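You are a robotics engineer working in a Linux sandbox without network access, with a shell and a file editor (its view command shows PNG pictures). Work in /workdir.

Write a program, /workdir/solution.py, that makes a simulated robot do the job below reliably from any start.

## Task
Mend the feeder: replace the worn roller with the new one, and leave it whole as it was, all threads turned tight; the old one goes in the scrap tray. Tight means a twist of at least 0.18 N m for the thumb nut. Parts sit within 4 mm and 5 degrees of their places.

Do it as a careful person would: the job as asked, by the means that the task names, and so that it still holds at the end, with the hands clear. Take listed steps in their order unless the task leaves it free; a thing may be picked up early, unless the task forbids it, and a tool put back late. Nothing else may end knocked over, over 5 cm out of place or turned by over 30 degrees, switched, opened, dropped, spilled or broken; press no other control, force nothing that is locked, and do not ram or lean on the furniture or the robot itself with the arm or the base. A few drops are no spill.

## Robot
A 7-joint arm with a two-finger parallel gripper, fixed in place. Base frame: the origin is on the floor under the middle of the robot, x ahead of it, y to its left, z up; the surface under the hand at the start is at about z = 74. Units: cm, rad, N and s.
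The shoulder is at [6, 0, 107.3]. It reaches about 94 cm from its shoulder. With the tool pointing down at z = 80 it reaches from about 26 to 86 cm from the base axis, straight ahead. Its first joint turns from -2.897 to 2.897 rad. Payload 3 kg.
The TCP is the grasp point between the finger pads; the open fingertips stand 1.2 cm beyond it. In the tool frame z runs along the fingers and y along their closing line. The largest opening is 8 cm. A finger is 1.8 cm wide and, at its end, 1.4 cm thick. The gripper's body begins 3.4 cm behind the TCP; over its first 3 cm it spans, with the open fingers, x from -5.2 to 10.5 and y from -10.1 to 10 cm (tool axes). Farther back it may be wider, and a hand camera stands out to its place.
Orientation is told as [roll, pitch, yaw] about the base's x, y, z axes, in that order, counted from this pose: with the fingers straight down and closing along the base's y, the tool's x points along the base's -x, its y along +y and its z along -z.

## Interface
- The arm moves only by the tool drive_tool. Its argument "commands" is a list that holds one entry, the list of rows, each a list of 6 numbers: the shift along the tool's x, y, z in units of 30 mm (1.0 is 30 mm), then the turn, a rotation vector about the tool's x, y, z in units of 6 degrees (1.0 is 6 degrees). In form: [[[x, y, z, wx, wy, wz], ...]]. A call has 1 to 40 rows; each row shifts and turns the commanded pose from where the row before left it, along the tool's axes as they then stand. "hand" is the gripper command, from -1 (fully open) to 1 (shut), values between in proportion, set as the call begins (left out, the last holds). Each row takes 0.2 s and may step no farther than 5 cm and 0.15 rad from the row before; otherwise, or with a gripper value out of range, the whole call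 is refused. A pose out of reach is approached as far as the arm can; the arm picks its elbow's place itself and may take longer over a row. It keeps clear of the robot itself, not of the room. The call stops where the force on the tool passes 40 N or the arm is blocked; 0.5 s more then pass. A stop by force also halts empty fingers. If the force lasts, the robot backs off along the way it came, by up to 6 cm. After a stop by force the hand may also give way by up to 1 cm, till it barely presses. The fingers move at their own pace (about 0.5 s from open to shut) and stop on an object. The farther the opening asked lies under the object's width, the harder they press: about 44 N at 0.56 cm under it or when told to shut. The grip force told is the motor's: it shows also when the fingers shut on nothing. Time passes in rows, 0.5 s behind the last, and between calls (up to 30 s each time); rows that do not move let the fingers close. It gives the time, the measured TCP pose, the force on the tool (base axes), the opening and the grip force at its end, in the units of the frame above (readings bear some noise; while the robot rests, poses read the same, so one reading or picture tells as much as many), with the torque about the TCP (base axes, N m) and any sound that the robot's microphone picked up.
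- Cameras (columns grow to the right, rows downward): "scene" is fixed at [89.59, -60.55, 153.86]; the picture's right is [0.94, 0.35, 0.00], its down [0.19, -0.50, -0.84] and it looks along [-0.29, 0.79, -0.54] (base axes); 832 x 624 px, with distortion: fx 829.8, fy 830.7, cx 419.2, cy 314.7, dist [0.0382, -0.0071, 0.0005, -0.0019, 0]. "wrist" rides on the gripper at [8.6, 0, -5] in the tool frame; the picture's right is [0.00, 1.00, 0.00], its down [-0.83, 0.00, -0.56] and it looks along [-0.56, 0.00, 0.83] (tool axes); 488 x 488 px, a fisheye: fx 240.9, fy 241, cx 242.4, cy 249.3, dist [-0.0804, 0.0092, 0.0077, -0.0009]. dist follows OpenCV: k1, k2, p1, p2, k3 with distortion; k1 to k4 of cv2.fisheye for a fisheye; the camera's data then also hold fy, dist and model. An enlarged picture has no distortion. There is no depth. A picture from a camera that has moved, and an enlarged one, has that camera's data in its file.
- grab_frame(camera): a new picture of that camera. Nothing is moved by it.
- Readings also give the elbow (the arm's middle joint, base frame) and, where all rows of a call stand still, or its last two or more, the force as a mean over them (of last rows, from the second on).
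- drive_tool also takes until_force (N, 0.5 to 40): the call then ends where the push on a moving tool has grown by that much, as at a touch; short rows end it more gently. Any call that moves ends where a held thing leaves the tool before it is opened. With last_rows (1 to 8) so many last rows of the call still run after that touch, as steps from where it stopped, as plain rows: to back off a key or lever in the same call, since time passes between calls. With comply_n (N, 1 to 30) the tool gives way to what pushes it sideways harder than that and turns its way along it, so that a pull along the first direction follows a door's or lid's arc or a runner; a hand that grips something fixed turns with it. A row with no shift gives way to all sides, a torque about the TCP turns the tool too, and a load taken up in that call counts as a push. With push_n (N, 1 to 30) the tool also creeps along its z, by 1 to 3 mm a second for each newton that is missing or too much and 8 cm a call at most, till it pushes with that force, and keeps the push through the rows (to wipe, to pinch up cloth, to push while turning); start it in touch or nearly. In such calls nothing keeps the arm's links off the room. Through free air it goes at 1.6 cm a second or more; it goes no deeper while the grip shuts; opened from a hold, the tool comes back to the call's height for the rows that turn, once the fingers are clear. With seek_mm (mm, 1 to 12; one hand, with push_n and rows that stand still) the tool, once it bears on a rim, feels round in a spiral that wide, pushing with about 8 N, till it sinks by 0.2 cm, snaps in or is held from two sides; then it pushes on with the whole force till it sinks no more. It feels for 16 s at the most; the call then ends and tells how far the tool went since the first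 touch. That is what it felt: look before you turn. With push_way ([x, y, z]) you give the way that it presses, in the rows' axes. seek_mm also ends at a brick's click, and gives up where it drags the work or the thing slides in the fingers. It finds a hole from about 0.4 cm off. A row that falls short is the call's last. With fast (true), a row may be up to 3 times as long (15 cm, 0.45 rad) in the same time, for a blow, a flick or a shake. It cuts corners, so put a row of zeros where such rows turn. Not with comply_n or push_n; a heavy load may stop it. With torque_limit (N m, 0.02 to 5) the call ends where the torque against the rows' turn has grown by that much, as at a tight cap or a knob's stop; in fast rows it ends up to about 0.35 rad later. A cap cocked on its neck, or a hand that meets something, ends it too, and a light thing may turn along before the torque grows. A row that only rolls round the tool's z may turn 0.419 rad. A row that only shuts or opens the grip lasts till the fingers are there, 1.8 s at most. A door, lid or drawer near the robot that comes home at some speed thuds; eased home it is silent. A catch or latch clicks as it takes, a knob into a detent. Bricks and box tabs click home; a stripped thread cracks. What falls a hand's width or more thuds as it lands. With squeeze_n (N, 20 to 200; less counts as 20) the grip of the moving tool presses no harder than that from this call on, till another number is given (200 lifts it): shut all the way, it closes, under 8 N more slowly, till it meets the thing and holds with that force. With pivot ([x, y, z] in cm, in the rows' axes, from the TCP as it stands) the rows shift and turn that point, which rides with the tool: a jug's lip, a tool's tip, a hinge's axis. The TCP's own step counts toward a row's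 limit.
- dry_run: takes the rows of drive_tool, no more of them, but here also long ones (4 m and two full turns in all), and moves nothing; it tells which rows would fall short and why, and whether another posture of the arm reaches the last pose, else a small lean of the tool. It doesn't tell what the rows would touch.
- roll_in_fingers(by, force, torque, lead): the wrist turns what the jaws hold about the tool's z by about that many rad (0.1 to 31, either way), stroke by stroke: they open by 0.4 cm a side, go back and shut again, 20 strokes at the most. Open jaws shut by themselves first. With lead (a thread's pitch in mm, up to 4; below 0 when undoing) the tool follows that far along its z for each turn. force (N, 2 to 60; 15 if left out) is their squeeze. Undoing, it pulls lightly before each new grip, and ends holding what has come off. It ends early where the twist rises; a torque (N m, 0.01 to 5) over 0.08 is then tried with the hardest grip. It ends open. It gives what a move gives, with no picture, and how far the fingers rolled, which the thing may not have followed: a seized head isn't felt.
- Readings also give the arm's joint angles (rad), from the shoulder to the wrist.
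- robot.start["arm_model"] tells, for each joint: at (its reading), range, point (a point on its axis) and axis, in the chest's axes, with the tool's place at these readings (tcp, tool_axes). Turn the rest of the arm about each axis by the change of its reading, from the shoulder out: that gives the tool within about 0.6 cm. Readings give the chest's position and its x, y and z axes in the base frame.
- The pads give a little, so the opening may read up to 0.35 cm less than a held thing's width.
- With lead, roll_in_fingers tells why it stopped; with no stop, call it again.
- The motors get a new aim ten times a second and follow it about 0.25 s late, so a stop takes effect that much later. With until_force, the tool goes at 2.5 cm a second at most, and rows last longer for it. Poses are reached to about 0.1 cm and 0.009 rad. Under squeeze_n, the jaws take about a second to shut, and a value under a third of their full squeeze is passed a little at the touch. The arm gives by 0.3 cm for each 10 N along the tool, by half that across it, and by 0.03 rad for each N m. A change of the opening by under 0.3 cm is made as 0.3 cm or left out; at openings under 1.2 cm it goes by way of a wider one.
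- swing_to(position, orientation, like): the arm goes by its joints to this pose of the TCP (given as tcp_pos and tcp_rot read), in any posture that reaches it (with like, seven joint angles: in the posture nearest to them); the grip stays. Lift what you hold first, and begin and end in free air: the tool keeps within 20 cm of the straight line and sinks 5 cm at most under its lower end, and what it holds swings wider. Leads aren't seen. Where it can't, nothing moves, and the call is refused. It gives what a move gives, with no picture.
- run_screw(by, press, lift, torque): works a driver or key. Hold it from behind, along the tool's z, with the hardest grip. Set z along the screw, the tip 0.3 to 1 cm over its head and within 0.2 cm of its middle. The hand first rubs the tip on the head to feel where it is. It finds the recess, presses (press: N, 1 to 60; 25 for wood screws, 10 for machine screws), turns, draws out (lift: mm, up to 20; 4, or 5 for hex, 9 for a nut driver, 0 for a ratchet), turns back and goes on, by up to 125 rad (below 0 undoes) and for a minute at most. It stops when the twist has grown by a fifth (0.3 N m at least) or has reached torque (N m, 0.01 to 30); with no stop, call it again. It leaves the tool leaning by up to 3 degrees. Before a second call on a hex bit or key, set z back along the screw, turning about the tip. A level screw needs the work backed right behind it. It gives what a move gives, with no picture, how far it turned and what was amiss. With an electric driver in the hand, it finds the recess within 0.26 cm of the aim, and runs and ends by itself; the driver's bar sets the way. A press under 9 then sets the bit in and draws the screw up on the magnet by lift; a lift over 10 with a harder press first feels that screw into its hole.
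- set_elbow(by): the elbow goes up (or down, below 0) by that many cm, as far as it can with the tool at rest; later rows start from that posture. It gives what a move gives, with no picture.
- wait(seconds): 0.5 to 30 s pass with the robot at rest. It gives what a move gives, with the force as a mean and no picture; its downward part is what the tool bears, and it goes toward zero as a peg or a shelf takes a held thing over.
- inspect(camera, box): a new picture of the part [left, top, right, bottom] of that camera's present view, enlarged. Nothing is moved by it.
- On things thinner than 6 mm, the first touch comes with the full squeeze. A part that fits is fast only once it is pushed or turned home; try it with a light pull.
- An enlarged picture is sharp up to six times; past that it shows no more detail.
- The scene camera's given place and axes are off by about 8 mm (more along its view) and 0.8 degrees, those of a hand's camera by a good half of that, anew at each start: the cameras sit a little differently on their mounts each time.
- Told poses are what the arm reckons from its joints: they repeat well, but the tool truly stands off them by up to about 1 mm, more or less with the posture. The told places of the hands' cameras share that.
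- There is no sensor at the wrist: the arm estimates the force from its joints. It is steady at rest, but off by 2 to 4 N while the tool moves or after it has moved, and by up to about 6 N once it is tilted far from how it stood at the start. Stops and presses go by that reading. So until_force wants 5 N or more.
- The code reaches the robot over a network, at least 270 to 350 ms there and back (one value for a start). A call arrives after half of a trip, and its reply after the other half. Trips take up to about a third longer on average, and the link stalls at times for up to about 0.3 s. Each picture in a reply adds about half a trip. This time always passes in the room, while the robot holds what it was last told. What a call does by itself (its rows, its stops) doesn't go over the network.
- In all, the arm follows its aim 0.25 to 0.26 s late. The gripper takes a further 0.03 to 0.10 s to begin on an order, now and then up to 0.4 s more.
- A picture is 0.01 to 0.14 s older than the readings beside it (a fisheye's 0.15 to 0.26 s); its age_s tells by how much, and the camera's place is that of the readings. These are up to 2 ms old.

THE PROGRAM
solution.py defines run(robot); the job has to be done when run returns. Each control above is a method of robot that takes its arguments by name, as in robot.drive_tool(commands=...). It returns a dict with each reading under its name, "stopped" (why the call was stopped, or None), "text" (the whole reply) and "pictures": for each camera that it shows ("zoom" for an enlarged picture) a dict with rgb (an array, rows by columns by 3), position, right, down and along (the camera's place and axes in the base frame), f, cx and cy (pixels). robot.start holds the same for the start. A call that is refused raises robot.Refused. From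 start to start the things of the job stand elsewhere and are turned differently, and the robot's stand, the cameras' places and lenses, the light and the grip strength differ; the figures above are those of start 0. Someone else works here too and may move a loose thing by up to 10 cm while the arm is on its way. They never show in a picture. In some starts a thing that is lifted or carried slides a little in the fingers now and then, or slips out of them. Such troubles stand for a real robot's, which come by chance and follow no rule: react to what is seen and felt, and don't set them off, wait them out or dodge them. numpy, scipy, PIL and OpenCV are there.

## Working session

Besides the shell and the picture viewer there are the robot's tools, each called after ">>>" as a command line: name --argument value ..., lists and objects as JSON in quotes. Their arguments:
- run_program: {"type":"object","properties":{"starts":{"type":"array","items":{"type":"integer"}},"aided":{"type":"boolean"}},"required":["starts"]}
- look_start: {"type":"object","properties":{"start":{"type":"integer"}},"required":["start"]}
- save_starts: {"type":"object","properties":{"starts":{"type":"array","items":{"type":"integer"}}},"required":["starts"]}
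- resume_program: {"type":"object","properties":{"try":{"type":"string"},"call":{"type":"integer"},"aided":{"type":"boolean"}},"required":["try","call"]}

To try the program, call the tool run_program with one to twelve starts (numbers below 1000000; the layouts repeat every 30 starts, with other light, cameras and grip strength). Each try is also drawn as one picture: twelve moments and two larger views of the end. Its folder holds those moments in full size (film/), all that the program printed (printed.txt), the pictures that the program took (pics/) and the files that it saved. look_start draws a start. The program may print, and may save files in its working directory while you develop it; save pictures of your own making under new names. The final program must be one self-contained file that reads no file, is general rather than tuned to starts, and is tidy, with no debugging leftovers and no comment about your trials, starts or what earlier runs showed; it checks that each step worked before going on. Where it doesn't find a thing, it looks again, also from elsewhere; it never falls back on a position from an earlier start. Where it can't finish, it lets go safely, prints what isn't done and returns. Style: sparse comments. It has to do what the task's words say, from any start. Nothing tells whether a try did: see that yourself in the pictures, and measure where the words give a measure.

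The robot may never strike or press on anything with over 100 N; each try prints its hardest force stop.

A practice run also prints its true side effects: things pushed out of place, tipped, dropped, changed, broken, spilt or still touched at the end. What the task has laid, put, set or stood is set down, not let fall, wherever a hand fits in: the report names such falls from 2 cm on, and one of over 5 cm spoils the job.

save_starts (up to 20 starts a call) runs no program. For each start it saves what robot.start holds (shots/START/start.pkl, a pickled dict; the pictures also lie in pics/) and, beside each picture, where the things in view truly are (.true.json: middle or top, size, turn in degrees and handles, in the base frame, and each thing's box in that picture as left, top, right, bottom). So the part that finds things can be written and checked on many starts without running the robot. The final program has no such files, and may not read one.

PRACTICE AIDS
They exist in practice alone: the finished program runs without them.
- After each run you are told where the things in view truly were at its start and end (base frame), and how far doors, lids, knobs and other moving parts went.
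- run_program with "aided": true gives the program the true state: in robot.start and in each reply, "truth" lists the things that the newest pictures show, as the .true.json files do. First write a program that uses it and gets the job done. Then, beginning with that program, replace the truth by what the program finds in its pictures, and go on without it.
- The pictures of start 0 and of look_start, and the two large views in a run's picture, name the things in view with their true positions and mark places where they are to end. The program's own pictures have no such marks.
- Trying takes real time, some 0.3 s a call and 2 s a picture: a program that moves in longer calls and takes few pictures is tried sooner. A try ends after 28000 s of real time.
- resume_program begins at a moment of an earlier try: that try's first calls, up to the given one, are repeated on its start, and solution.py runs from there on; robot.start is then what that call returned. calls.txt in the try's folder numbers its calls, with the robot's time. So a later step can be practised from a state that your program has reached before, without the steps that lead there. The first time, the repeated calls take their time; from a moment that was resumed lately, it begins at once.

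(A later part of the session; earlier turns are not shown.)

>>> run_program --starts '[7,10,11,12,13,14,15,16,17,18,19,20]'

```text
start 7: the program ran to its end; ended at 399 s after 110 calls; force stops 0; side effects: none; picture: runs/022_start7/film.png
truly, at the start (base frame, cm): new roller middle [26.1, 63.1, 76.0], turned -108.0 degrees; pressure bar middle [47.0, 61.2, 82.5], turned -45.0 degrees; thumb nut middle [53.2, 54.9, 83.2], turned -45.0 degrees; worn roller middle [47.4, 60.8, 78.5], turned -45.0 degrees; scrap tray top [59.4, 39.7, 74.4], turned -67.0 degrees
truly, at the end (base frame, cm): new roller middle [47.4, 60.8, 78.5], turned -45.0 degrees; pressure bar middle [35.0, 40.7, 75.6], turned -45.0 degrees; thumb nut middle [39.9, 49.8, 74.9], turned -45.0 degrees; worn roller middle [59.7, 39.5, 76.4], turned -67.0 degrees; scrap tray top [59.4, 39.7, 74.4], turned -67.0 degrees; leaflet middle [64.8, 75.8, 87.3], turned -55.0 degrees; roller cradle middle [33.8, 76.9, 75.8], turned -22.0 degrees
Trying to put the pressure bar back: the bar was missed.
Trying to put the pressure bar back: the bar does not sit right.
Trying to put the pressure bar back: the bar does not sit right.
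Trying to put the pressure bar back: the bar does not sit right.
Trying to put the pressure bar back: the bar does not sit right.
Trying to put the pressure bar back: the bar does not sit right.
Not done: put the pressure bar back; screw the thumb nut on tight.

start 10: the program ran to its end; ended at 418 s after 117 calls; force stops 0; side effects: none; picture: runs/022_start10/film.png
truly, at the start (base frame, cm): new roller middle [88.0, 24.8, 76.0], turned -85.0 degrees; pressure bar middle [71.5, -5.0, 82.5], turned -90.0 degrees; thumb nut middle [71.5, -13.8, 83.2], turned -90.0 degrees; worn roller middle [71.5, -5.5, 78.5], turned -90.0 degrees; scrap tray top [76.0, -31.8, 74.4], turned -78.0 degrees
truly, at the end (base frame, cm): new roller middle [71.5, -5.5, 78.5], turned -90.0 degrees; pressure bar middle [50.6, 1.1, 75.6], turned -90.0 degrees; thumb nut middle [58.5, -14.0, 74.9], turned -105.0 degrees; worn roller middle [75.6, -32.2, 76.4], turned -78.0 degrees; scrap tray top [76.0, -31.8, 74.4], turned -78.0 degrees; roller cradle middle [62.9, 11.4, 75.8], turned -100.0 degrees; leaflet middle [97.3, -5.8, 87.3], turned -88.0 degrees
Trying to fit the new roller: the new roller does not sit right.
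Trying to put the pressure bar back: the bar was missed.
Trying to put the pressure bar back: the bar does not sit right.
Trying to put the pressure bar back: the bar does not sit right.
Trying to put the pressure bar back: the bar does not sit right.
Trying to put the pressure bar back: the bar does not sit right.
Trying to put the pressure bar back: the bar does not sit right.
Not done: put the pressure bar back; screw the thumb nut on tight.

start 11: the program ran to its end; ended at 418 s after 115 calls; force stops 0; side effects: none; picture: runs/022_start11/film.png
truly, at the start (base frame, cm): new roller middle [8.7, 55.4, 76.0], turned 137.0 degrees; pressure bar middle [10.0, 71.5, 82.5], turned 0.0 degrees; thumb nut middle [18.8, 71.5, 83.2], turned 0.0 degrees; worn roller middle [10.5, 71.5, 78.5], turned 0.0 degrees; scrap tray top [35.7, 63.8, 74.4], turned -9.0 degrees; scrap tray middle [35.7, 63.8, 75.7], turned -9.0 degrees
truly, at the end (base frame, cm): new roller middle [10.5, 71.5, 78.5], turned 0.0 degrees; pressure bar middle [31.1, 48.5, 75.6], turned 0.0 degrees; thumb nut middle [16.8, 53.4, 74.9], turned -17.0 degrees; worn roller middle [35.8, 63.6, 76.4], turned -9.0 degrees; scrap tray top [35.7, 63.8, 74.4], turned -9.0 degrees; roller cradle middle [-8.9, 63.2, 75.8], turned -24.0 degrees; leaflet middle [14.0, 93.5, 87.3], turned 4.0 degrees
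Trying to put the pressure bar back: the bar was missed.
Trying to put the pressure bar back: the bar does not sit right.
Trying to put the pressure bar back: the bar does not sit right.
Trying to put the pressure bar back: the bar does not sit right.
Trying to put the pressure bar back: the bar does not sit right.
Trying to put the pressure bar back: the bar does not sit right.
Not done: put the pressure bar back; screw the thumb nut on tight.

start 12: the program ran to its end; ended at 696 s after 199 calls; force stops 0; side effects: none; picture: runs/022_start12/film.png
truly, at the start (base frame, cm): new roller middle [38.7, 64.5, 76.0], turned -134.0 degrees; pressure bar middle [57.6, 50.6, 82.5], turned -45.0 degrees; thumb nut middle [63.9, 44.3, 83.2], turned -45.0 degrees; worn roller middle [58.0, 50.2, 78.5], turned -45.0 degrees; scrap tray top [71.0, 25.6, 74.4], turned -66.0 degrees
truly, at the end (base frame, cm): new roller middle [57.9, 50.2, 78.5], turned -45.0 degrees; pressure bar middle [57.7, 50.6, 82.5], turned -45.0 degrees; thumb nut middle [63.9, 44.3, 83.2], turned -86.0 degrees; worn roller middle [71.3, 25.5, 76.4], turned -66.0 degrees; scrap tray top [71.0, 25.6, 74.4], turned -66.0 degrees; leaflet middle [75.8, 63.3, 87.3], turned -45.0 degrees
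The feeder is mended.

start 13: the program ran to its end; ended at 714 s after 209 calls; force stops 0; side effects: none; picture: runs/022_start13/film.png
truly, at the start (base frame, cm): new roller middle [50.0, 33.4, 76.0], turned -14.0 degrees; pressure bar middle [61.2, 47.0, 82.5], turned -45.0 degrees; thumb nut middle [67.4, 40.8, 83.2], turned -45.0 degrees; worn roller middle [61.5, 46.7, 78.5], turned -45.0 degrees; scrap tray top [81.7, 26.1, 74.4], turned -48.0 degrees
truly, at the end (base frame, cm): new roller middle [61.6, 46.6, 78.5], turned -45.0 degrees; pressure bar middle [61.2, 47.0, 82.5], turned -45.0 degrees; thumb nut middle [67.4, 40.8, 83.2], turned -96.0 degrees; worn roller middle [82.2, 25.9, 76.4], turned -49.0 degrees; scrap tray top [81.7, 26.1, 74.4], turned -48.0 degrees; roller cradle middle [41.2, 55.6, 75.8], turned -56.0 degrees; leaflet middle [83.6, 56.3, 87.3], turned -53.0 degrees
The feeder is mended.

start 14: the program ran to its end; ended at 677 s after 195 calls; force stops 0; side effects: none; picture: runs/022_start14/film.png
truly, at the start (base frame, cm): new roller middle [80.3, 8.9, 76.0], turned 27.0 degrees; pressure bar middle [71.5, -5.0, 82.5], turned -90.0 degrees; thumb nut middle [71.5, -13.8, 83.2], turned -90.0 degrees; worn roller middle [71.5, -5.5, 78.5], turned -90.0 degrees; scrap tray top [60.9, -24.2, 74.4], turned -61.0 degrees; roller cradle middle [69.2, 20.4, 75.8], turned -106.0 degrees
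truly, at the end (base frame, cm): new roller middle [71.5, -5.4, 78.5], turned -90.0 degrees; pressure bar middle [71.5, -5.0, 82.5], turned -90.0 degrees; thumb nut middle [71.5, -13.8, 83.2], turned -128.0 degrees; worn roller middle [61.3, -24.3, 76.4], turned 118.0 degrees; scrap tray top [61.0, -24.3, 74.4], turned -61.0 degrees; leaflet middle [98.1, -2.3, 87.3], turned -91.0 degrees; roller cradle middle [69.2, 20.4, 75.8], turned -106.0 degrees; scrap tray middle [61.0, -24.3, 75.7], turned -61.0 degrees
The feeder is mended.

start 15: the program ran to its end; ended at 447 s after 134 calls; force stops 0; side effects: none; picture: runs/022_start15/film.png
truly, at the start (base frame, cm): new roller middle [58.9, 8.6, 76.0], turned 33.0 degrees; pressure bar middle [71.5, -5.0, 82.5], turned -90.0 degrees; thumb nut middle [71.5, -13.8, 83.2], turned -90.0 degrees; worn roller middle [71.5, -5.5, 78.5], turned -90.0 degrees; scrap tray top [77.3, -31.1, 74.4], turned -71.0 degrees
truly, at the end (base frame, cm): new roller middle [71.6, -5.5, 78.5], turned -90.0 degrees; pressure bar middle [48.4, -11.1, 75.6], turned -90.0 degrees; thumb nut middle [58.4, -14.1, 74.9], turned -105.0 degrees; worn roller middle [77.4, -31.3, 76.4], turned -70.0 degrees; scrap tray top [77.3, -31.1, 74.4], turned -71.0 degrees; leaflet middle [94.2, 5.5, 87.3], turned -84.0 degrees; roller cradle middle [72.7, 20.7, 75.8], turned -114.0 degrees
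Trying to fit the new roller: the new roller slipped out of the fingers.
Trying to put the pressure bar back: the bar was missed.
Trying to put the pressure bar back: the bar does not sit right.
Trying to put the pressure bar back: the bar does not sit right.
Trying to put the pressure bar back: the bar does not sit right.
Trying to put the pressure bar back: the bar does not sit right.
Trying to put the pressure bar back: the bar does not sit right.
Not done: put the pressure bar back; screw the thumb nut on tight.

start 16: the program ran to its end; ended at 397 s after 109 calls; force stops 0; side effects: none; picture: runs/022_start16/film.png
truly, at the start (base frame, cm): new roller middle [81.8, 29.5, 76.0], turned -107.0 degrees; pressure bar middle [71.5, 0.0, 82.5], turned -90.0 degrees; thumb nut middle [71.5, -8.8, 83.2], turned -90.0 degrees; worn roller middle [71.5, -0.5, 78.5], turned -90.0 degrees; scrap tray top [65.5, -24.0, 74.4], turned -88.0 degrees
truly, at the end (base frame, cm): new roller middle [71.5, -0.4, 78.5], turned -90.0 degrees; pressure bar middle [50.5, 0.1, 75.6], turned -90.0 degrees; thumb nut middle [83.3, -12.9, 75.3], turned -176.0 degrees; worn roller middle [65.9, -24.1, 76.4], turned -88.0 degrees; scrap tray top [65.5, -24.0, 74.4], turned -88.0 degrees; roller cradle middle [60.8, 23.3, 75.8], turned -85.0 degrees; leaflet middle [94.9, -9.8, 87.3], turned -98.0 degrees
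Trying to take the thumb nut off: the nut slipped out of the fingers.
Trying to put the pressure bar back: the bar was missed.
Trying to put the pressure bar back: the bar does not sit right.
Trying to put the pressure bar back: the bar does not sit right.
Trying to put the pressure bar back: the bar does not sit right.
Trying to put the pressure bar back: the bar does not sit right.
Trying to put the pressure bar back: the bar does not sit right.
Not done: put the pressure bar back; screw the thumb nut on tight.

start 17: the program ran to its end; ended at 447 s after 125 calls; force stops 0; side effects: none; picture: runs/022_start17/film.png
truly, at the start (base frame, cm): new roller middle [55.8, 14.0, 76.0], turned 41.0 degrees; pressure bar middle [71.5, 5.0, 82.5], turned -90.0 degrees; thumb nut middle [71.5, -3.8, 83.2], turned -90.0 degrees; worn roller middle [71.5, 4.5, 78.5], turned -90.0 degrees; scrap tray top [61.6, -20.9, 74.4], turned -112.0 degrees; scrap tray middle [61.6, -20.9, 75.7], turned -112.0 degrees
truly, at the end (base frame, cm): new roller middle [71.5, 4.6, 78.5], turned -90.0 degrees; pressure bar middle [48.6, -7.0, 75.6], turned -90.0 degrees; thumb nut middle [58.4, -1.1, 74.9], turned 83.0 degrees; worn roller middle [61.7, -21.2, 76.4], turned -112.0 degrees; scrap tray top [61.6, -20.9, 74.4], turned -112.0 degrees; leaflet middle [94.6, -1.5, 87.3], turned -99.0 degrees; roller cradle middle [74.5, 32.8, 75.8], turned -58.0 degrees
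Trying to put the pressure bar back: the bar was missed.
Trying to put the pressure bar back: the bar does not sit right.
Trying to put the pressure bar back: the bar does not sit right.
Trying to put the pressure bar back: the bar does not sit right.
Trying to put the pressure bar back: the bar does not sit right.
Trying to put the pressure bar back: the bar does not sit right.
Not done: put the pressure bar back; screw the thumb nut on tight.

start 18: the program ran to its end; ended at 437 s after 126 calls; force stops 0; side effects: none; picture: runs/022_start18/film.png
truly, at the start (base frame, cm): new roller middle [37.3, 58.9, 76.0], turned -172.0 degrees; pressure bar middle [54.1, 61.2, 82.5], turned -45.0 degrees; thumb nut middle [60.3, 54.9, 83.2], turned -45.0 degrees; worn roller middle [54.4, 60.8, 78.5], turned -45.0 degrees; scrap tray top [62.6, 41.1, 74.4], turned -10.0 degrees
truly, at the end (base frame, cm): new roller middle [54.5, 60.7, 78.5], turned -45.0 degrees; pressure bar middle [39.9, 42.8, 75.6], turned -45.0 degrees; thumb nut middle [47.0, 49.7, 74.9], turned 135.0 degrees; worn roller middle [62.5, 40.9, 76.4], turned 170.0 degrees; scrap tray top [62.6, 41.1, 74.4], turned -10.0 degrees; leaflet middle [66.8, 79.9, 87.3], turned -46.0 degrees; roller cradle middle [32.9, 75.4, 75.8], turned -54.0 degrees; scrap tray middle [62.6, 41.1, 75.7], turned -10.0 degrees
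Trying to put the pressure bar back: the bar was missed.
Trying to put the pressure bar back: the bar does not sit right.
Trying to put the pressure bar back: the bar does not sit right.
Trying to put the pressure bar back: the bar does not sit right.
Trying to put the pressure bar back: the bar does not sit right.
Trying to put the pressure bar back: the bar does not sit right.
Not done: put the pressure bar back; screw the thumb nut on tight.

start 19: the program ran to its end; ended at 432 s after 120 calls; force stops 0; side effects: none; picture: runs/022_start19/film.png
truly, at the start (base frame, cm): new roller middle [41.2, 61.9, 76.0], turned 140.0 degrees; pressure bar middle [64.7, 50.6, 82.5], turned -45.0 degrees; thumb nut middle [70.9, 44.3, 83.2], turned -45.0 degrees; worn roller middle [65.1, 50.2, 78.5], turned -45.0 degrees; scrap tray top [75.9, 28.9, 74.4], turned -67.0 degrees
truly, at the end (base frame, cm): new roller middle [65.1, 50.2, 78.5], turned -45.0 degrees; pressure bar middle [48.4, 34.3, 75.6], turned -45.0 degrees; thumb nut middle [57.6, 39.1, 74.9], turned -60.0 degrees; worn roller middle [75.7, 28.6, 76.4], turned -67.0 degrees; scrap tray top [75.9, 28.9, 74.4], turned -67.0 degrees; roller cradle middle [51.8, 68.3, 75.8], turned -38.0 degrees; leaflet middle [84.5, 65.4, 87.3], turned -39.0 degrees
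Trying to put the pressure bar back: the bar was missed.
Trying to put the pressure bar back: the bar does not sit right.
Trying to put the pressure bar back: the bar does not sit right.
Trying to put the pressure bar back: the bar does not sit right.
Trying to put the pressure bar back: the bar does not sit right.
Trying to put the pressure bar back: the bar does not sit right.
Not done: put the pressure bar back; screw the thumb nut on tight.

start 20: the program ran to its end; ended at 661 s after 191 calls; force stops 0; side effects: none; picture: runs/022_start20/film.png
truly, at the start (base frame, cm): new roller middle [59.4, 25.3, 76.0], turned 66.0 degrees; pressure bar middle [71.5, -5.0, 82.5], turned -90.0 degrees; thumb nut middle [71.5, -13.8, 83.2], turned -90.0 degrees; worn roller middle [71.5, -5.5, 78.5], turned -90.0 degrees; scrap tray top [72.0, -29.1, 74.4], turned -70.0 degrees
truly, at the end (base frame, cm): new roller middle [71.6, -5.4, 78.5], turned -90.0 degrees; pressure bar middle [71.6, -5.0, 82.5], turned -90.0 degrees; thumb nut middle [71.5, -13.8, 83.2], turned -126.0 degrees; worn roller middle [71.9, -29.3, 76.4], turned -69.0 degrees; scrap tray top [72.0, -29.1, 74.4], turned -70.0 degrees; leaflet middle [94.9, -10.0, 87.3], turned -88.0 degrees
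The feeder is mended.
```

```bash
cd /workdir; for s in 7 10 11 12 13 14 15 16 17 18 19 20; do echo "== $s"; grep -E "^is_seated (bar|new|worn)|^tighten|^nut_height" runs/022_start$s/log.txt | cut -c1-110 | awk '/^nut_height/{printf "%s ",$2; next}{print}' | uniq | head -12; echo; done
```

```text
== 7
0.00 0.04 0.27 0.51 0.78 is_seated new roller False share 0.02 [-0.2   0.06  4.45] x[ 1. -0.  0.] z[-0.  0.  1.] truth None
is_seated new roller True share 0.81 [ 0.01 -0.05  4.49] x[ 1.   -0.    0.01] z[-0.01  0.    1.  ] truth None
is_seated bar True share 0.41 [0.   0.02 7.69] x[ 1.   -0.   -0.01] z[ 0.01 -0.    1.  ] truth None
is_seated bar False share 0.09 [-0.14  0.03  7.82] x[1.   0.   0.01] z[-0.01 -0.    1.  ] truth None
is_seated bar False share 0.11 [-0.14  0.03  7.86] x[ 1.   -0.    0.01] z[-0.01 -0.    1.  ] truth None
is_seated bar False share 0.12 [-0.14  0.03  7.81] x[1.   0.   0.02] z[-0.02 -0.    1.  ] truth None
is_seated bar False share 0.11 [-0.15  0.02  7.84] x[1.   0.   0.02] z[-0.02 -0.    1.  ] truth None
is_seated bar False share 0.10 [-0.14  0.03  7.85] x[1.   0.   0.01] z[-0.01 -0.    1.  ] truth None

== 10
0.00 0.00 0.25 0.52 0.74 is_seated new roller False share 0.00 [0.  0.  4.5] x[ 1. -0. -0.] z[0. 0. 1.] truth None
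is_seated new roller False share 0.00 [0.  0.  4.5] x[ 1. -0. -0.] z[0. 0. 1.] truth None
is_seated new roller False share 0.78 [ 0.31 -0.03  4.67] x[1.   0.01 0.02] z[-0.02 -0.    1.  ] truth None
is_seated new roller True share 0.77 [ 0.29 -0.03  4.67] x[1.   0.01 0.02] z[-0.02 -0.    1.  ] truth None
is_seated bar True share 0.67 [ 0.   -0.01  7.56] x[1. 0. 0.] z[-0. -0.  1.] truth None
is_seated bar False share 0.12 [ 0.19 -0.12  7.9 ] x[ 1.   -0.01  0.  ] z[-0. -0.  1.] truth None
is_seated bar False share 0.13 [-0.14 -0.17  7.65] x[ 1.   -0.   -0.01] z[0.01 0.   1.  ] truth None
is_seated bar False share 0.12 [-0.1  -0.16  7.7 ] x[ 1.   -0.    0.01] z[-0.01  0.    1.  ] truth None
is_seated bar False share 0.13 [-0.07 -0.16  7.71] x[ 1.   -0.    0.01] z[-0.01  0.    1.  ] truth None
is_seated bar False share 0.13 [-0.14 -0.17  7.65] x[ 1. -0. -0.] z[0. 0. 1.] truth None

== 11
0.00 0.00 0.26 0.49 0.76 is_seated new roller False share 0.25 [-0.05 -0.04  4.47] x[ 1.  0. -0.] z[ 0. -0.  1.] truth None
is_seated new roller True share 0.88 [-0.19 -0.03  4.58] x[ 1. -0.  0.] z[-0.  0.  1.] truth None
is_seated bar True share 0.67 [-0.03  0.01  7.74] x[ 1. -0. -0.] z[0. 0. 1.] truth None
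is_seated bar False share 0.11 [-0.1  -0.15  7.91] x[1.   0.   0.02] z[-0.02 -0.    1.  ] truth None
is_seated bar False share 0.13 [-0.05 -0.19  7.9 ] x[1.   0.01 0.03] z[-0.03 -0.    1.  ] truth None
is_seated bar False share 0.11 [-0.01  0.12  7.96] x[ 1.   -0.01  0.04] z[-0.04  0.    1.  ] truth None
is_seated bar False share 0.12 [-0.02 -0.16  7.98] x[1.   0.01 0.03] z[-0.03 -0.    1.  ] truth None
is_seated bar False share 0.06 [-0.08  0.04  7.93] x[1.   0.01 0.06] z[-0.06 -0.    1.  ] truth None

== 12
0.02 0.01 0.25 0.51 0.74 is_seated new roller False share 0.07 [ 0.22 -0.21  4.67] x[ 1.    0.01 -0.01] z[0.01 0.   1.  ] truth None
is_seated new roller True share 0.83 [-0.04 -0.02  4.5 ] x[1. 0. 0.] z[-0. -0.  1.] truth None
is_seated bar False share 0.00 [-0.   0.   7.6] x[ 1.  0. -0.] z[-0.  0.  1.] truth None
is_seated bar True share 0.96 [-0.02  0.08  7.51] x[ 1.  0. -0.] z[0. 0. 1.] truth None
0.76 0.74 0.47 0.25 0.03 tighten 0.36
0.00 

== 13
0.08 0.03 0.34 0.57 0.77 0.78 is_seated new roller False share 0.00 [-0.  -0.   4.5] x[ 1. -0. -0.] z[-0.  0.  1.] truth None
is_seated new roller True share 0.86 [ 0.11 -0.01  4.52] x[ 1.   -0.    0.01] z[-0.01  0.    1.  ] truth None
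is_seated bar False share 0.00 [-0.   0.   7.6] x[ 1. -0. -0.] z[-0.  0.  1.] truth None
is_seated bar True share 0.98 [-0.01  0.08  7.53] x[ 1.  0. -0.] z[0. 0. 1.] truth None
0.78 0.78 0.60 0.33 0.06 tighten 0.44
0.08 

== 14
0.05 0.05 0.30 0.53 0.77 is_seated new roller False share 0.22 [-0.25 -0.01  4.36] x[1.   0.   0.01] z[-0.01 -0.    1.  ] truth None
is_seated new roller True share 0.85 [-0.16  0.02  4.63] x[ 1.   -0.    0.01] z[-0.01  0.    1.  ] truth None
is_seated bar False share 0.67 [0.33 0.2  7.45] x[ 1.   -0.02  0.02] z[-0.02  0.    1.  ] truth None
is_seated bar True share 0.98 [-0.03  0.02  7.53] x[1. 0. 0.] z[-0.  0.  1.] truth None
0.78 0.76 0.55 0.29 0.07 tighten 0.35
0.01 

== 15
0.05 0.07 0.27 0.53 0.78 is_seated new roller False share 0.06 [ 0.34 -0.04  4.49] x[1. 0. 0.] z[-0. -0.  1.] truth None
is_seated new roller False share 0.02 [0.1  0.01 4.52] x[ 1. -0. -0.] z[ 0. -0.  1.] truth None
is_seated new roller False share 0.12 [0.11 0.02 4.6 ] x[ 1.   -0.   -0.01] z[ 0.01 -0.    1.  ] truth None
is_seated new roller True share 0.81 [-0.18  0.05  4.65] x[ 1.   -0.    0.01] z[-0.01  0.    1.  ] truth None
is_seated bar True share 0.47 [-0.    0.05  7.76] x[1.   0.   0.01] z[-0.01 -0.    1.  ] truth None
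is_seated bar False share 0.11 [-0.1  -0.12  8.02] x[1. 0. 0.] z[-0.  0.  1.] truth None
is_seated bar False share 0.10 [-0.11 -0.11  8.  ] x[ 1. -0. -0.] z[0. 0. 1.] truth None
is_seated bar False share 0.10 [-0.1  -0.12  8.02] x[ 1. -0. -0.] z[0. 0. 1.] truth None
is_seated bar False share 0.09 [-0.09 -0.14  8.02] x[ 1.   -0.   -0.01] z[0.01 0.   1.  ] truth None
is_seated bar False share 0.10 [-0.1  -0.14  8.01] x[ 1. -0. -0.] z[0. 0. 1.] truth None

== 16
0.02 0.03 0.27 0.49 0.77 is_seated new roller False share 0.00 [ 0.  -0.   4.5] x[ 1.  0. -0.] z[-0.  0.  1.] truth None
is_seated new roller True share 0.90 [ 0.04 -0.01  4.52] x[ 1.  0. -0.] z[ 0. -0.  1.] truth None
is_seated bar True share 0.75 [0.   0.03 7.7 ] x[ 1.   -0.01 -0.03] z[ 0.03 -0.    1.  ] truth None
is_seated bar False share 0.10 [-0.13 -0.09  7.9 ] x[ 1.   -0.01  0.  ] z[-0. -0.  1.] truth None
is_seated bar False share 0.09 [-0.12 -0.09  7.89] x[ 1.   -0.01 -0.  ] z[ 0. -0.  1.] truth None
is_seated bar False share 0.10 [-0.13 -0.09  7.89] x[ 1.   -0.01 -0.  ] z[ 0. -0.  1.] truth None
is_seated bar False share 0.09 [-0.12 -0.09  7.91] x[ 1.   -0.01 -0.  ] z[ 0. -0.  1.] truth None

== 17
0.00 0.00 0.26 0.46 0.72 0.76 is_seated new roller False share 0.00 [0.  0.  4.5] x[ 1. -0. -0.] z[ 0. -0.  1.] truth None
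is_seated new roller True share 0.85 [-0.2  -0.04  4.59] x[ 1. -0. -0.] z[0. 0. 1.] truth None
is_seated bar True share 0.82 [-0.    0.04  7.73] x[1.   0.   0.01] z[-0.01 -0.    1.  ] truth None
is_seated bar False share 0.13 [-0.13 -0.16  7.89] x[ 1.   -0.01  0.  ] z[-0.  0.  1.] truth None
is_seated bar False share 0.12 [-0.12 -0.15  7.9 ] x[ 1.   -0.01 -0.01] z[0.01 0.   1.  ] truth None
is_seated bar False share 0.14 [-0.14 -0.16  7.92] x[ 1.   -0.01 -0.01] z[0.01 0.   1.  ] truth None
is_seated bar False share 0.11 [-0.14 -0.15  7.91] x[ 1.   -0.01  0.  ] z[-0.  0.  1.] truth None
is_seated bar False share 0.11 [-0.13 -0.15  7.9 ] x[ 1.   -0.01 -0.  ] z[0. 0. 1.] truth None

== 18
0.04 0.03 0.27 0.53 0.76 0.78 is_seated new roller False share 0.10 [-0.31  0.16  4.52] x[ 1.   -0.01 -0.  ] z[ 0. -0.  1.] truth None
is_seated new roller True share 0.84 [ 0.13 -0.    4.53] x[ 1.   -0.01  0.01] z[-0.01  0.    1.  ] truth None
is_seated bar True share 0.67 [-0.    0.06  7.8 ] x[1. 0. 0.] z[-0.  0.  1.] truth None
is_seated bar False share 0.15 [-0.01 -0.03  7.98] x[ 1.   -0.    0.04] z[-0.04 -0.    1.  ] truth None
is_seated bar False share 0.16 [-0.07 -0.05  7.94] x[ 1.   -0.01  0.04] z[-0.04  0.    1.  ] truth None
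is_seated bar False share 0.15 [-0.01 -0.06  7.98] x[ 1.   -0.01  0.04] z[-0.04  0.    1.  ] truth None
is_seated bar False share 0.14 [-0.06 -0.06  7.95] x[ 1.   -0.01  0.04] z[-0.04  0.    1.  ] truth None
is_seated bar False share 0.13 [ 0.03 -0.05  8.  ] x[ 1.   -0.01  0.04] z[-0.04  0.    1.  ] truth None

== 19
0.00 0.00 0.23 0.50 0.72 is_seated new roller False share 0.00 [0.  0.  4.5] x[ 1.  0. -0.] z[0. 0. 1.] truth None
is_seated new roller False share 0.00 [0.  0.  4.5] x[ 1.  0. -0.] z[0. 0. 1.] truth None
is_seated new roller True share 0.86 [ 0.05 -0.02  4.49] x[1.   0.01 0.01] z[-0.01  0.    1.  ] truth None
is_seated bar True share 0.46 [-0.02 -0.    7.67] x[ 1.   -0.   -0.01] z[0.01 0.   1.  ] truth None
is_seated bar False share 0.07 [-0.01 -0.15  8.01] x[ 1. -0.  0.] z[-0.  0.  1.] truth None
is_seated bar False share 0.12 [ 0.21 -0.17  8.18] x[ 1.   -0.01  0.01] z[-0.01 -0.    1.  ] truth None
is_seated bar False share 0.08 [-0.01 -0.15  8.  ] x[ 1.   -0.   -0.01] z[0.01 0.   1.  ] truth None
is_seated bar False share 0.08 [ 0.06 -0.15  8.07] x[ 1. -0.  0.] z[-0.  0.  1.] truth None
is_seated bar False share 0.08 [ 0.03 -0.16  8.04] x[ 1.   -0.   -0.01] z[0.01 0.   1.  ] truth None

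== 20
0.04 0.00 0.25 0.50 0.74 is_seated new roller False share 0.00 [0.  0.  4.5] x[1. 0. 0.] z[-0.  0.  1.] truth None
is_seated new roller True share 0.84 [-0.18  0.05  4.57] x[ 1. -0. -0.] z[0. 0. 1.] truth None
is_seated bar False share 0.00 [0.  0.  7.6] x[1. 0. 0.] z[-0.  0.  1.] truth None
is_seated bar True share 0.96 [0.01 0.1  7.54] x[ 1. -0. -0.] z[0. 0. 1.] truth None
0.75 0.77 0.54 0.29 0.02 tighten 0.30
0.00 
```

```bash
cd /workdir; for s in 15 16; do echo "== $s"; grep -B9 -A24 "PRINT.Trying.*slipped" runs/022_start$s/log.txt | sed -e "s/{'by.*1.0}//" | cut -c1-200; done
```

```text
== 15
  #86 t359.5 drive 1 {} -> [-13.11 -12.06   7.59] lean 9 w -0.32 F[-0.9, 0.7, -1.7] Mz -0.12 w6.42 g0.0  []
  #87 t362.9 drive 13 {'until_force': 8.0} -> [-13.35 -12.83   2.52] lean 9 w -0.34 F[0.3, -0.2, -0.9] Mz 0.06 w6.42 g0.1  []
  #88 t364.8 drive 4 {'hand': 1.0, 'squeeze_n': 200} -> [-13.34 -12.85   2.5 ] lean 9 w -0.34 F[0.1, -0.4, -0.5] Mz 0.05 w3.93 g33.3  []
lift new roller
  #89 t367.6 drive 10 {'until_force': 18} -> [-13.38 -12.77   7.54] lean 9 w -0.34 F[0.1, 0.1, -4.1] Mz -0.13 w3.93 g32.7  []
  #90 pic wrist
feel new roller share 0.88 best 0.88 of 1 tool-in-thing [ 0.02 -0.06  0.52] z[-0.09  0.   -1.  ] at [-13.47 -12.86   7.03] x[-0.55  0.83 -0.01] z[0.1  0.08 0.99]
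bring
  #91 t369.6 drive 3 {} -> [-13.39 -12.8   13.14] lean 9 w -0.34 F[-0.5, 0.2, -1.8] Mz -0.19 w2.94 g0.0 stopped in row 3: the held thing left the tool; the commanded pose is now the measured one []
PRINT Trying to fit the new roller: the new roller slipped out of the fingers.
refit new roller
insert new roller
pick new roller
plan new roller cost 0.8 at [ 0.03 -0.    0.3 ] x [-0.99  0.    0.1 ] open 6.4 tool [-13.46 -12.81   7.32] lean 10 w -0.34 0.6s
  #92 t371.2 drive 1 {} -> [-13.29 -12.    12.26] lean 10 w -0.34 F[0.0, 0.4, -0.2] Mz -0.03 w0.0 g22.7  []
  #93 t373.2 drive 4 {'hand': -0.6000000000000001} -> [-13.31 -12.    12.25] lean 10 w -0.34 F[-0.3, 0.5, -0.3] Mz -0.01 w6.39 g0.1  []
find new roller
  #94 pic wrist
is_seated new roller False share 0.02 [0.1  0.01 4.52] x[ 1. -0. -0.] z[ 0. -0.  1.] truth None
    resemblance new roller 0.95 lastshare 0.82 at [-15.81 -14.53   2.  ] x[-0.55  0.84  0.  ] z[ 0. -0.  1.]
spot new roller True [-15.81 -14.53   2.  ] x[-0.55  0.84  0.  ] z[ 0. -0.  1.]
plan new roller cost 1.1 at [ 0.06 -0.    0.6 ] x [-0.99  0.    0.1 ] open 6.4 tool [-15.78 -14.44   2.59] lean 9 w -0.39 0.5s
  #95 t375.7 drive 2 {} -> [-15.54 -13.74   7.56] lean 9 w -0.38 F[-0.9, -0.4, -1.6] Mz 0.05 w6.39 g0.1  []
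  #96 t377.3 drive 4 {'hand': -0.6000000000000001} -> [-15.54 -13.71   7.55] lean 9 w -0.38 F[-0.4, -0.6, -1.7] Mz 0.05 w6.39 g0.0  []
find new roller
  #97 pic wrist
is_seated new roller False share 0.12 [0.11 0.02 4.6 ] x[ 1.   -0.   -0.01] z[ 0.01 -0.    1.  ] truth None
    resemblance new roller 0.91 lastshare 0.86 at [-15.82 -14.49   2.  ] x[-0.54  0.84  0.  ] z[ 0. -0.  1.]
spot new roller True [-15.82 -14.49   2.  ] x[-0.54  0.84  0.  ] z[ 0. -0.  1.]
plan new roller cost 1.1 at [ 0.06 -0.    0.6 ] x [-0.99  0.    0.1 ] open 6.4 tool [-15.79 -14.4    2.59] lean 9 w -0.39 0.5s
  #98 t380.0 drive 4 {'hand': -0.6000000000000001} -> [-15.54 -13.71   7.55] lean 9 w -0.38 F[-0.4, -0.5, -1.6] Mz 0.05 w6.39 g0.1  []
  #99 t381.1 drive 1 {} -> [-15.59 -13.61   7.55] lean 9 w -0.38 F[-1.0, -0.3, -3.0] Mz -0.01 w6.39 g0.1  []
  #100 t384.6 drive 13 {'until_force': 8.0} -> [-15.75 -14.36   2.55] lean 9 w -0.39 F[0.3, -0.4, -0.2] Mz 0.06 w6.39 g0.1  []
  #101 t386.4 drive 4 {'hand': 1.0, 'squeeze_n': 200} -> [-15.8  -14.4    2.54] lean 9 w -0.39 F[-0.7, 0.2, 0.6] Mz 0.03 w3.93 g33.1  []
== 16
  #30 t244.1 roll_   -> [ 8.77  0.12 10.5 ] lean 0 w 0.13 F[0.0, 1.0, 2.1] Mz 0.25 w4.76 g0.1  ['fingers rolled: -12.566']
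  #31 pic wrist
is_seated nut True share 0.80 [8.78 0.01 9.96] x[ 1.   -0.   -0.01] z[0.01 0.   1.  ] truth None
nut_height 0.77
  #32 t245.9 drive 1 {} -> [ 8.79  0.07 10.51] lean 0 w 0.13 F[1.4, 0.2, 0.3] Mz -0.01 w4.76 g0.2  []
  #33 t247.8 drive 4 {'hand': 1.0, 'squeeze_n': 200} -> [ 8.82  0.09 10.51] lean 0 w 0.13 F[1.4, 0.2, 0.1] Mz 0.01 w3.06 g45.1  []
  #34 t250.2 drive 7 {'until_force': 10} -> [ 8.8   0.08 11.64] lean 0 w 0.13 F[0.8, 1.4, -1.0] Mz 0.05 w3.06 g45.1  []
lift nut
  #35 t253.0 drive 10 {'until_force': 18} -> [ 8.86  0.07 16.68] lean 0 w 0.13 F[-0.1, 1.5, 1.0] Mz -0.03 w0.0 g32.4 stopped in row 10: the held thing left the tool; the commanded pose is now the meas
PRINT Trying to take the thumb nut off: the nut slipped out of the fingers.
take_off nut
find nut
  #36 pic wrist
is_seated nut False share 0.07 [8.81 0.02 9.92] x[ 1. -0.  0.] z[-0.  0.  1.] truth None
    resemblance nut 0.93 lastshare 0.92 at [15.15 11.62  1.56] x[ 0.  0. -1.] z[0.91 0.42 0.  ]
    resemblance nut 0.85 lastshare 0.61 at [15.54 12.64  0.9 ] x[-0.03  1.   -0.  ] z[ 0.  0. -1.]
    resemblance nut 0.82 lastshare 0.55 at [15.58 12.16  0.9 ] x[-0.04  1.   -0.  ] z[-0. -0.  1.]
spot nut True [15.15 11.62  1.56] x[ 0.  0. -1.] z[0.91 0.42 0.  ]
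take_off bar
pick bar
plan bar cost 0.0 at [0.   0.   2.15] x [1. 0. 0.] open 4.2 tool [ 0.   -0.    9.75] lean 0 w 0.78 0.0s
  #37 t256.4 drive 7 {} -> [ 0.02 -0.04 14.8 ] lean 0 w 0.79 F[-0.1, -0.6, 0.0] Mz 0.04 w0.0 g32.2  []
  #38 t258.3 drive 4 {'hand': -0.050000000000000044} -> [-0.02  0.   14.79] lean 0 w 0.79 F[0.0, -0.2, -0.1] Mz 0.02 w4.2 g0.0  []
  #39 t260.0 drive 4 {'hand': -0.050000000000000044} -> [-0.02  0.   14.79] lean 0 w 0.79 F[0.0, -0.2, 0.0] Mz 0.02 w4.2 g0.2  []
  #40 t261.1 drive 1 {} -> [-0.02  0.   14.78] lean 0 w 0.79 F[0.0, -0.2, -0.1] Mz 0.01 w4.2 g0.1  []
  #41 t264.6 drive 13 {'until_force': 8.0} -> [-0.04  0.08  9.69] lean 0 w 0.79 F[0.4, 1.2, 1.9] Mz -0.14 w4.2 g0.1  []
  #42 t266.5 drive 4 {'hand': 1.0, 'squeeze_n': 200} -> [-0.04  0.04  9.66] lean 0 w 0.79 F[0.7, 0.6, 1.5] Mz -0.11 w1.78 g44.9  []
lift bar
  #43 t269.4 drive 10 {'until_force': 18} -> [-0.01  0.   14.58] lean 0 w 0.79 F[-0.8, 1.8, -3.2] Mz 0.07 w1.78 g45.1  []
  #44 pic wrist
feel bar share 0.82 best 0.82 of 1 tool-in-thing [-0.08  0.12  2.08] z[ 0.01 -0.   -1.  ] at [ 0.06 -0.12 12.5 ] x[ 1.   -0.   -0.01] z[0.01 0.   1.  ]
park
bring
  #45 t272.8 drive 9 {} -> [ -0.1  -20.85   7.72] lean 0 w 0.78 F[1.0, 2.0, -0.8] Mz 0.01 w1.78 g45.7  []
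```

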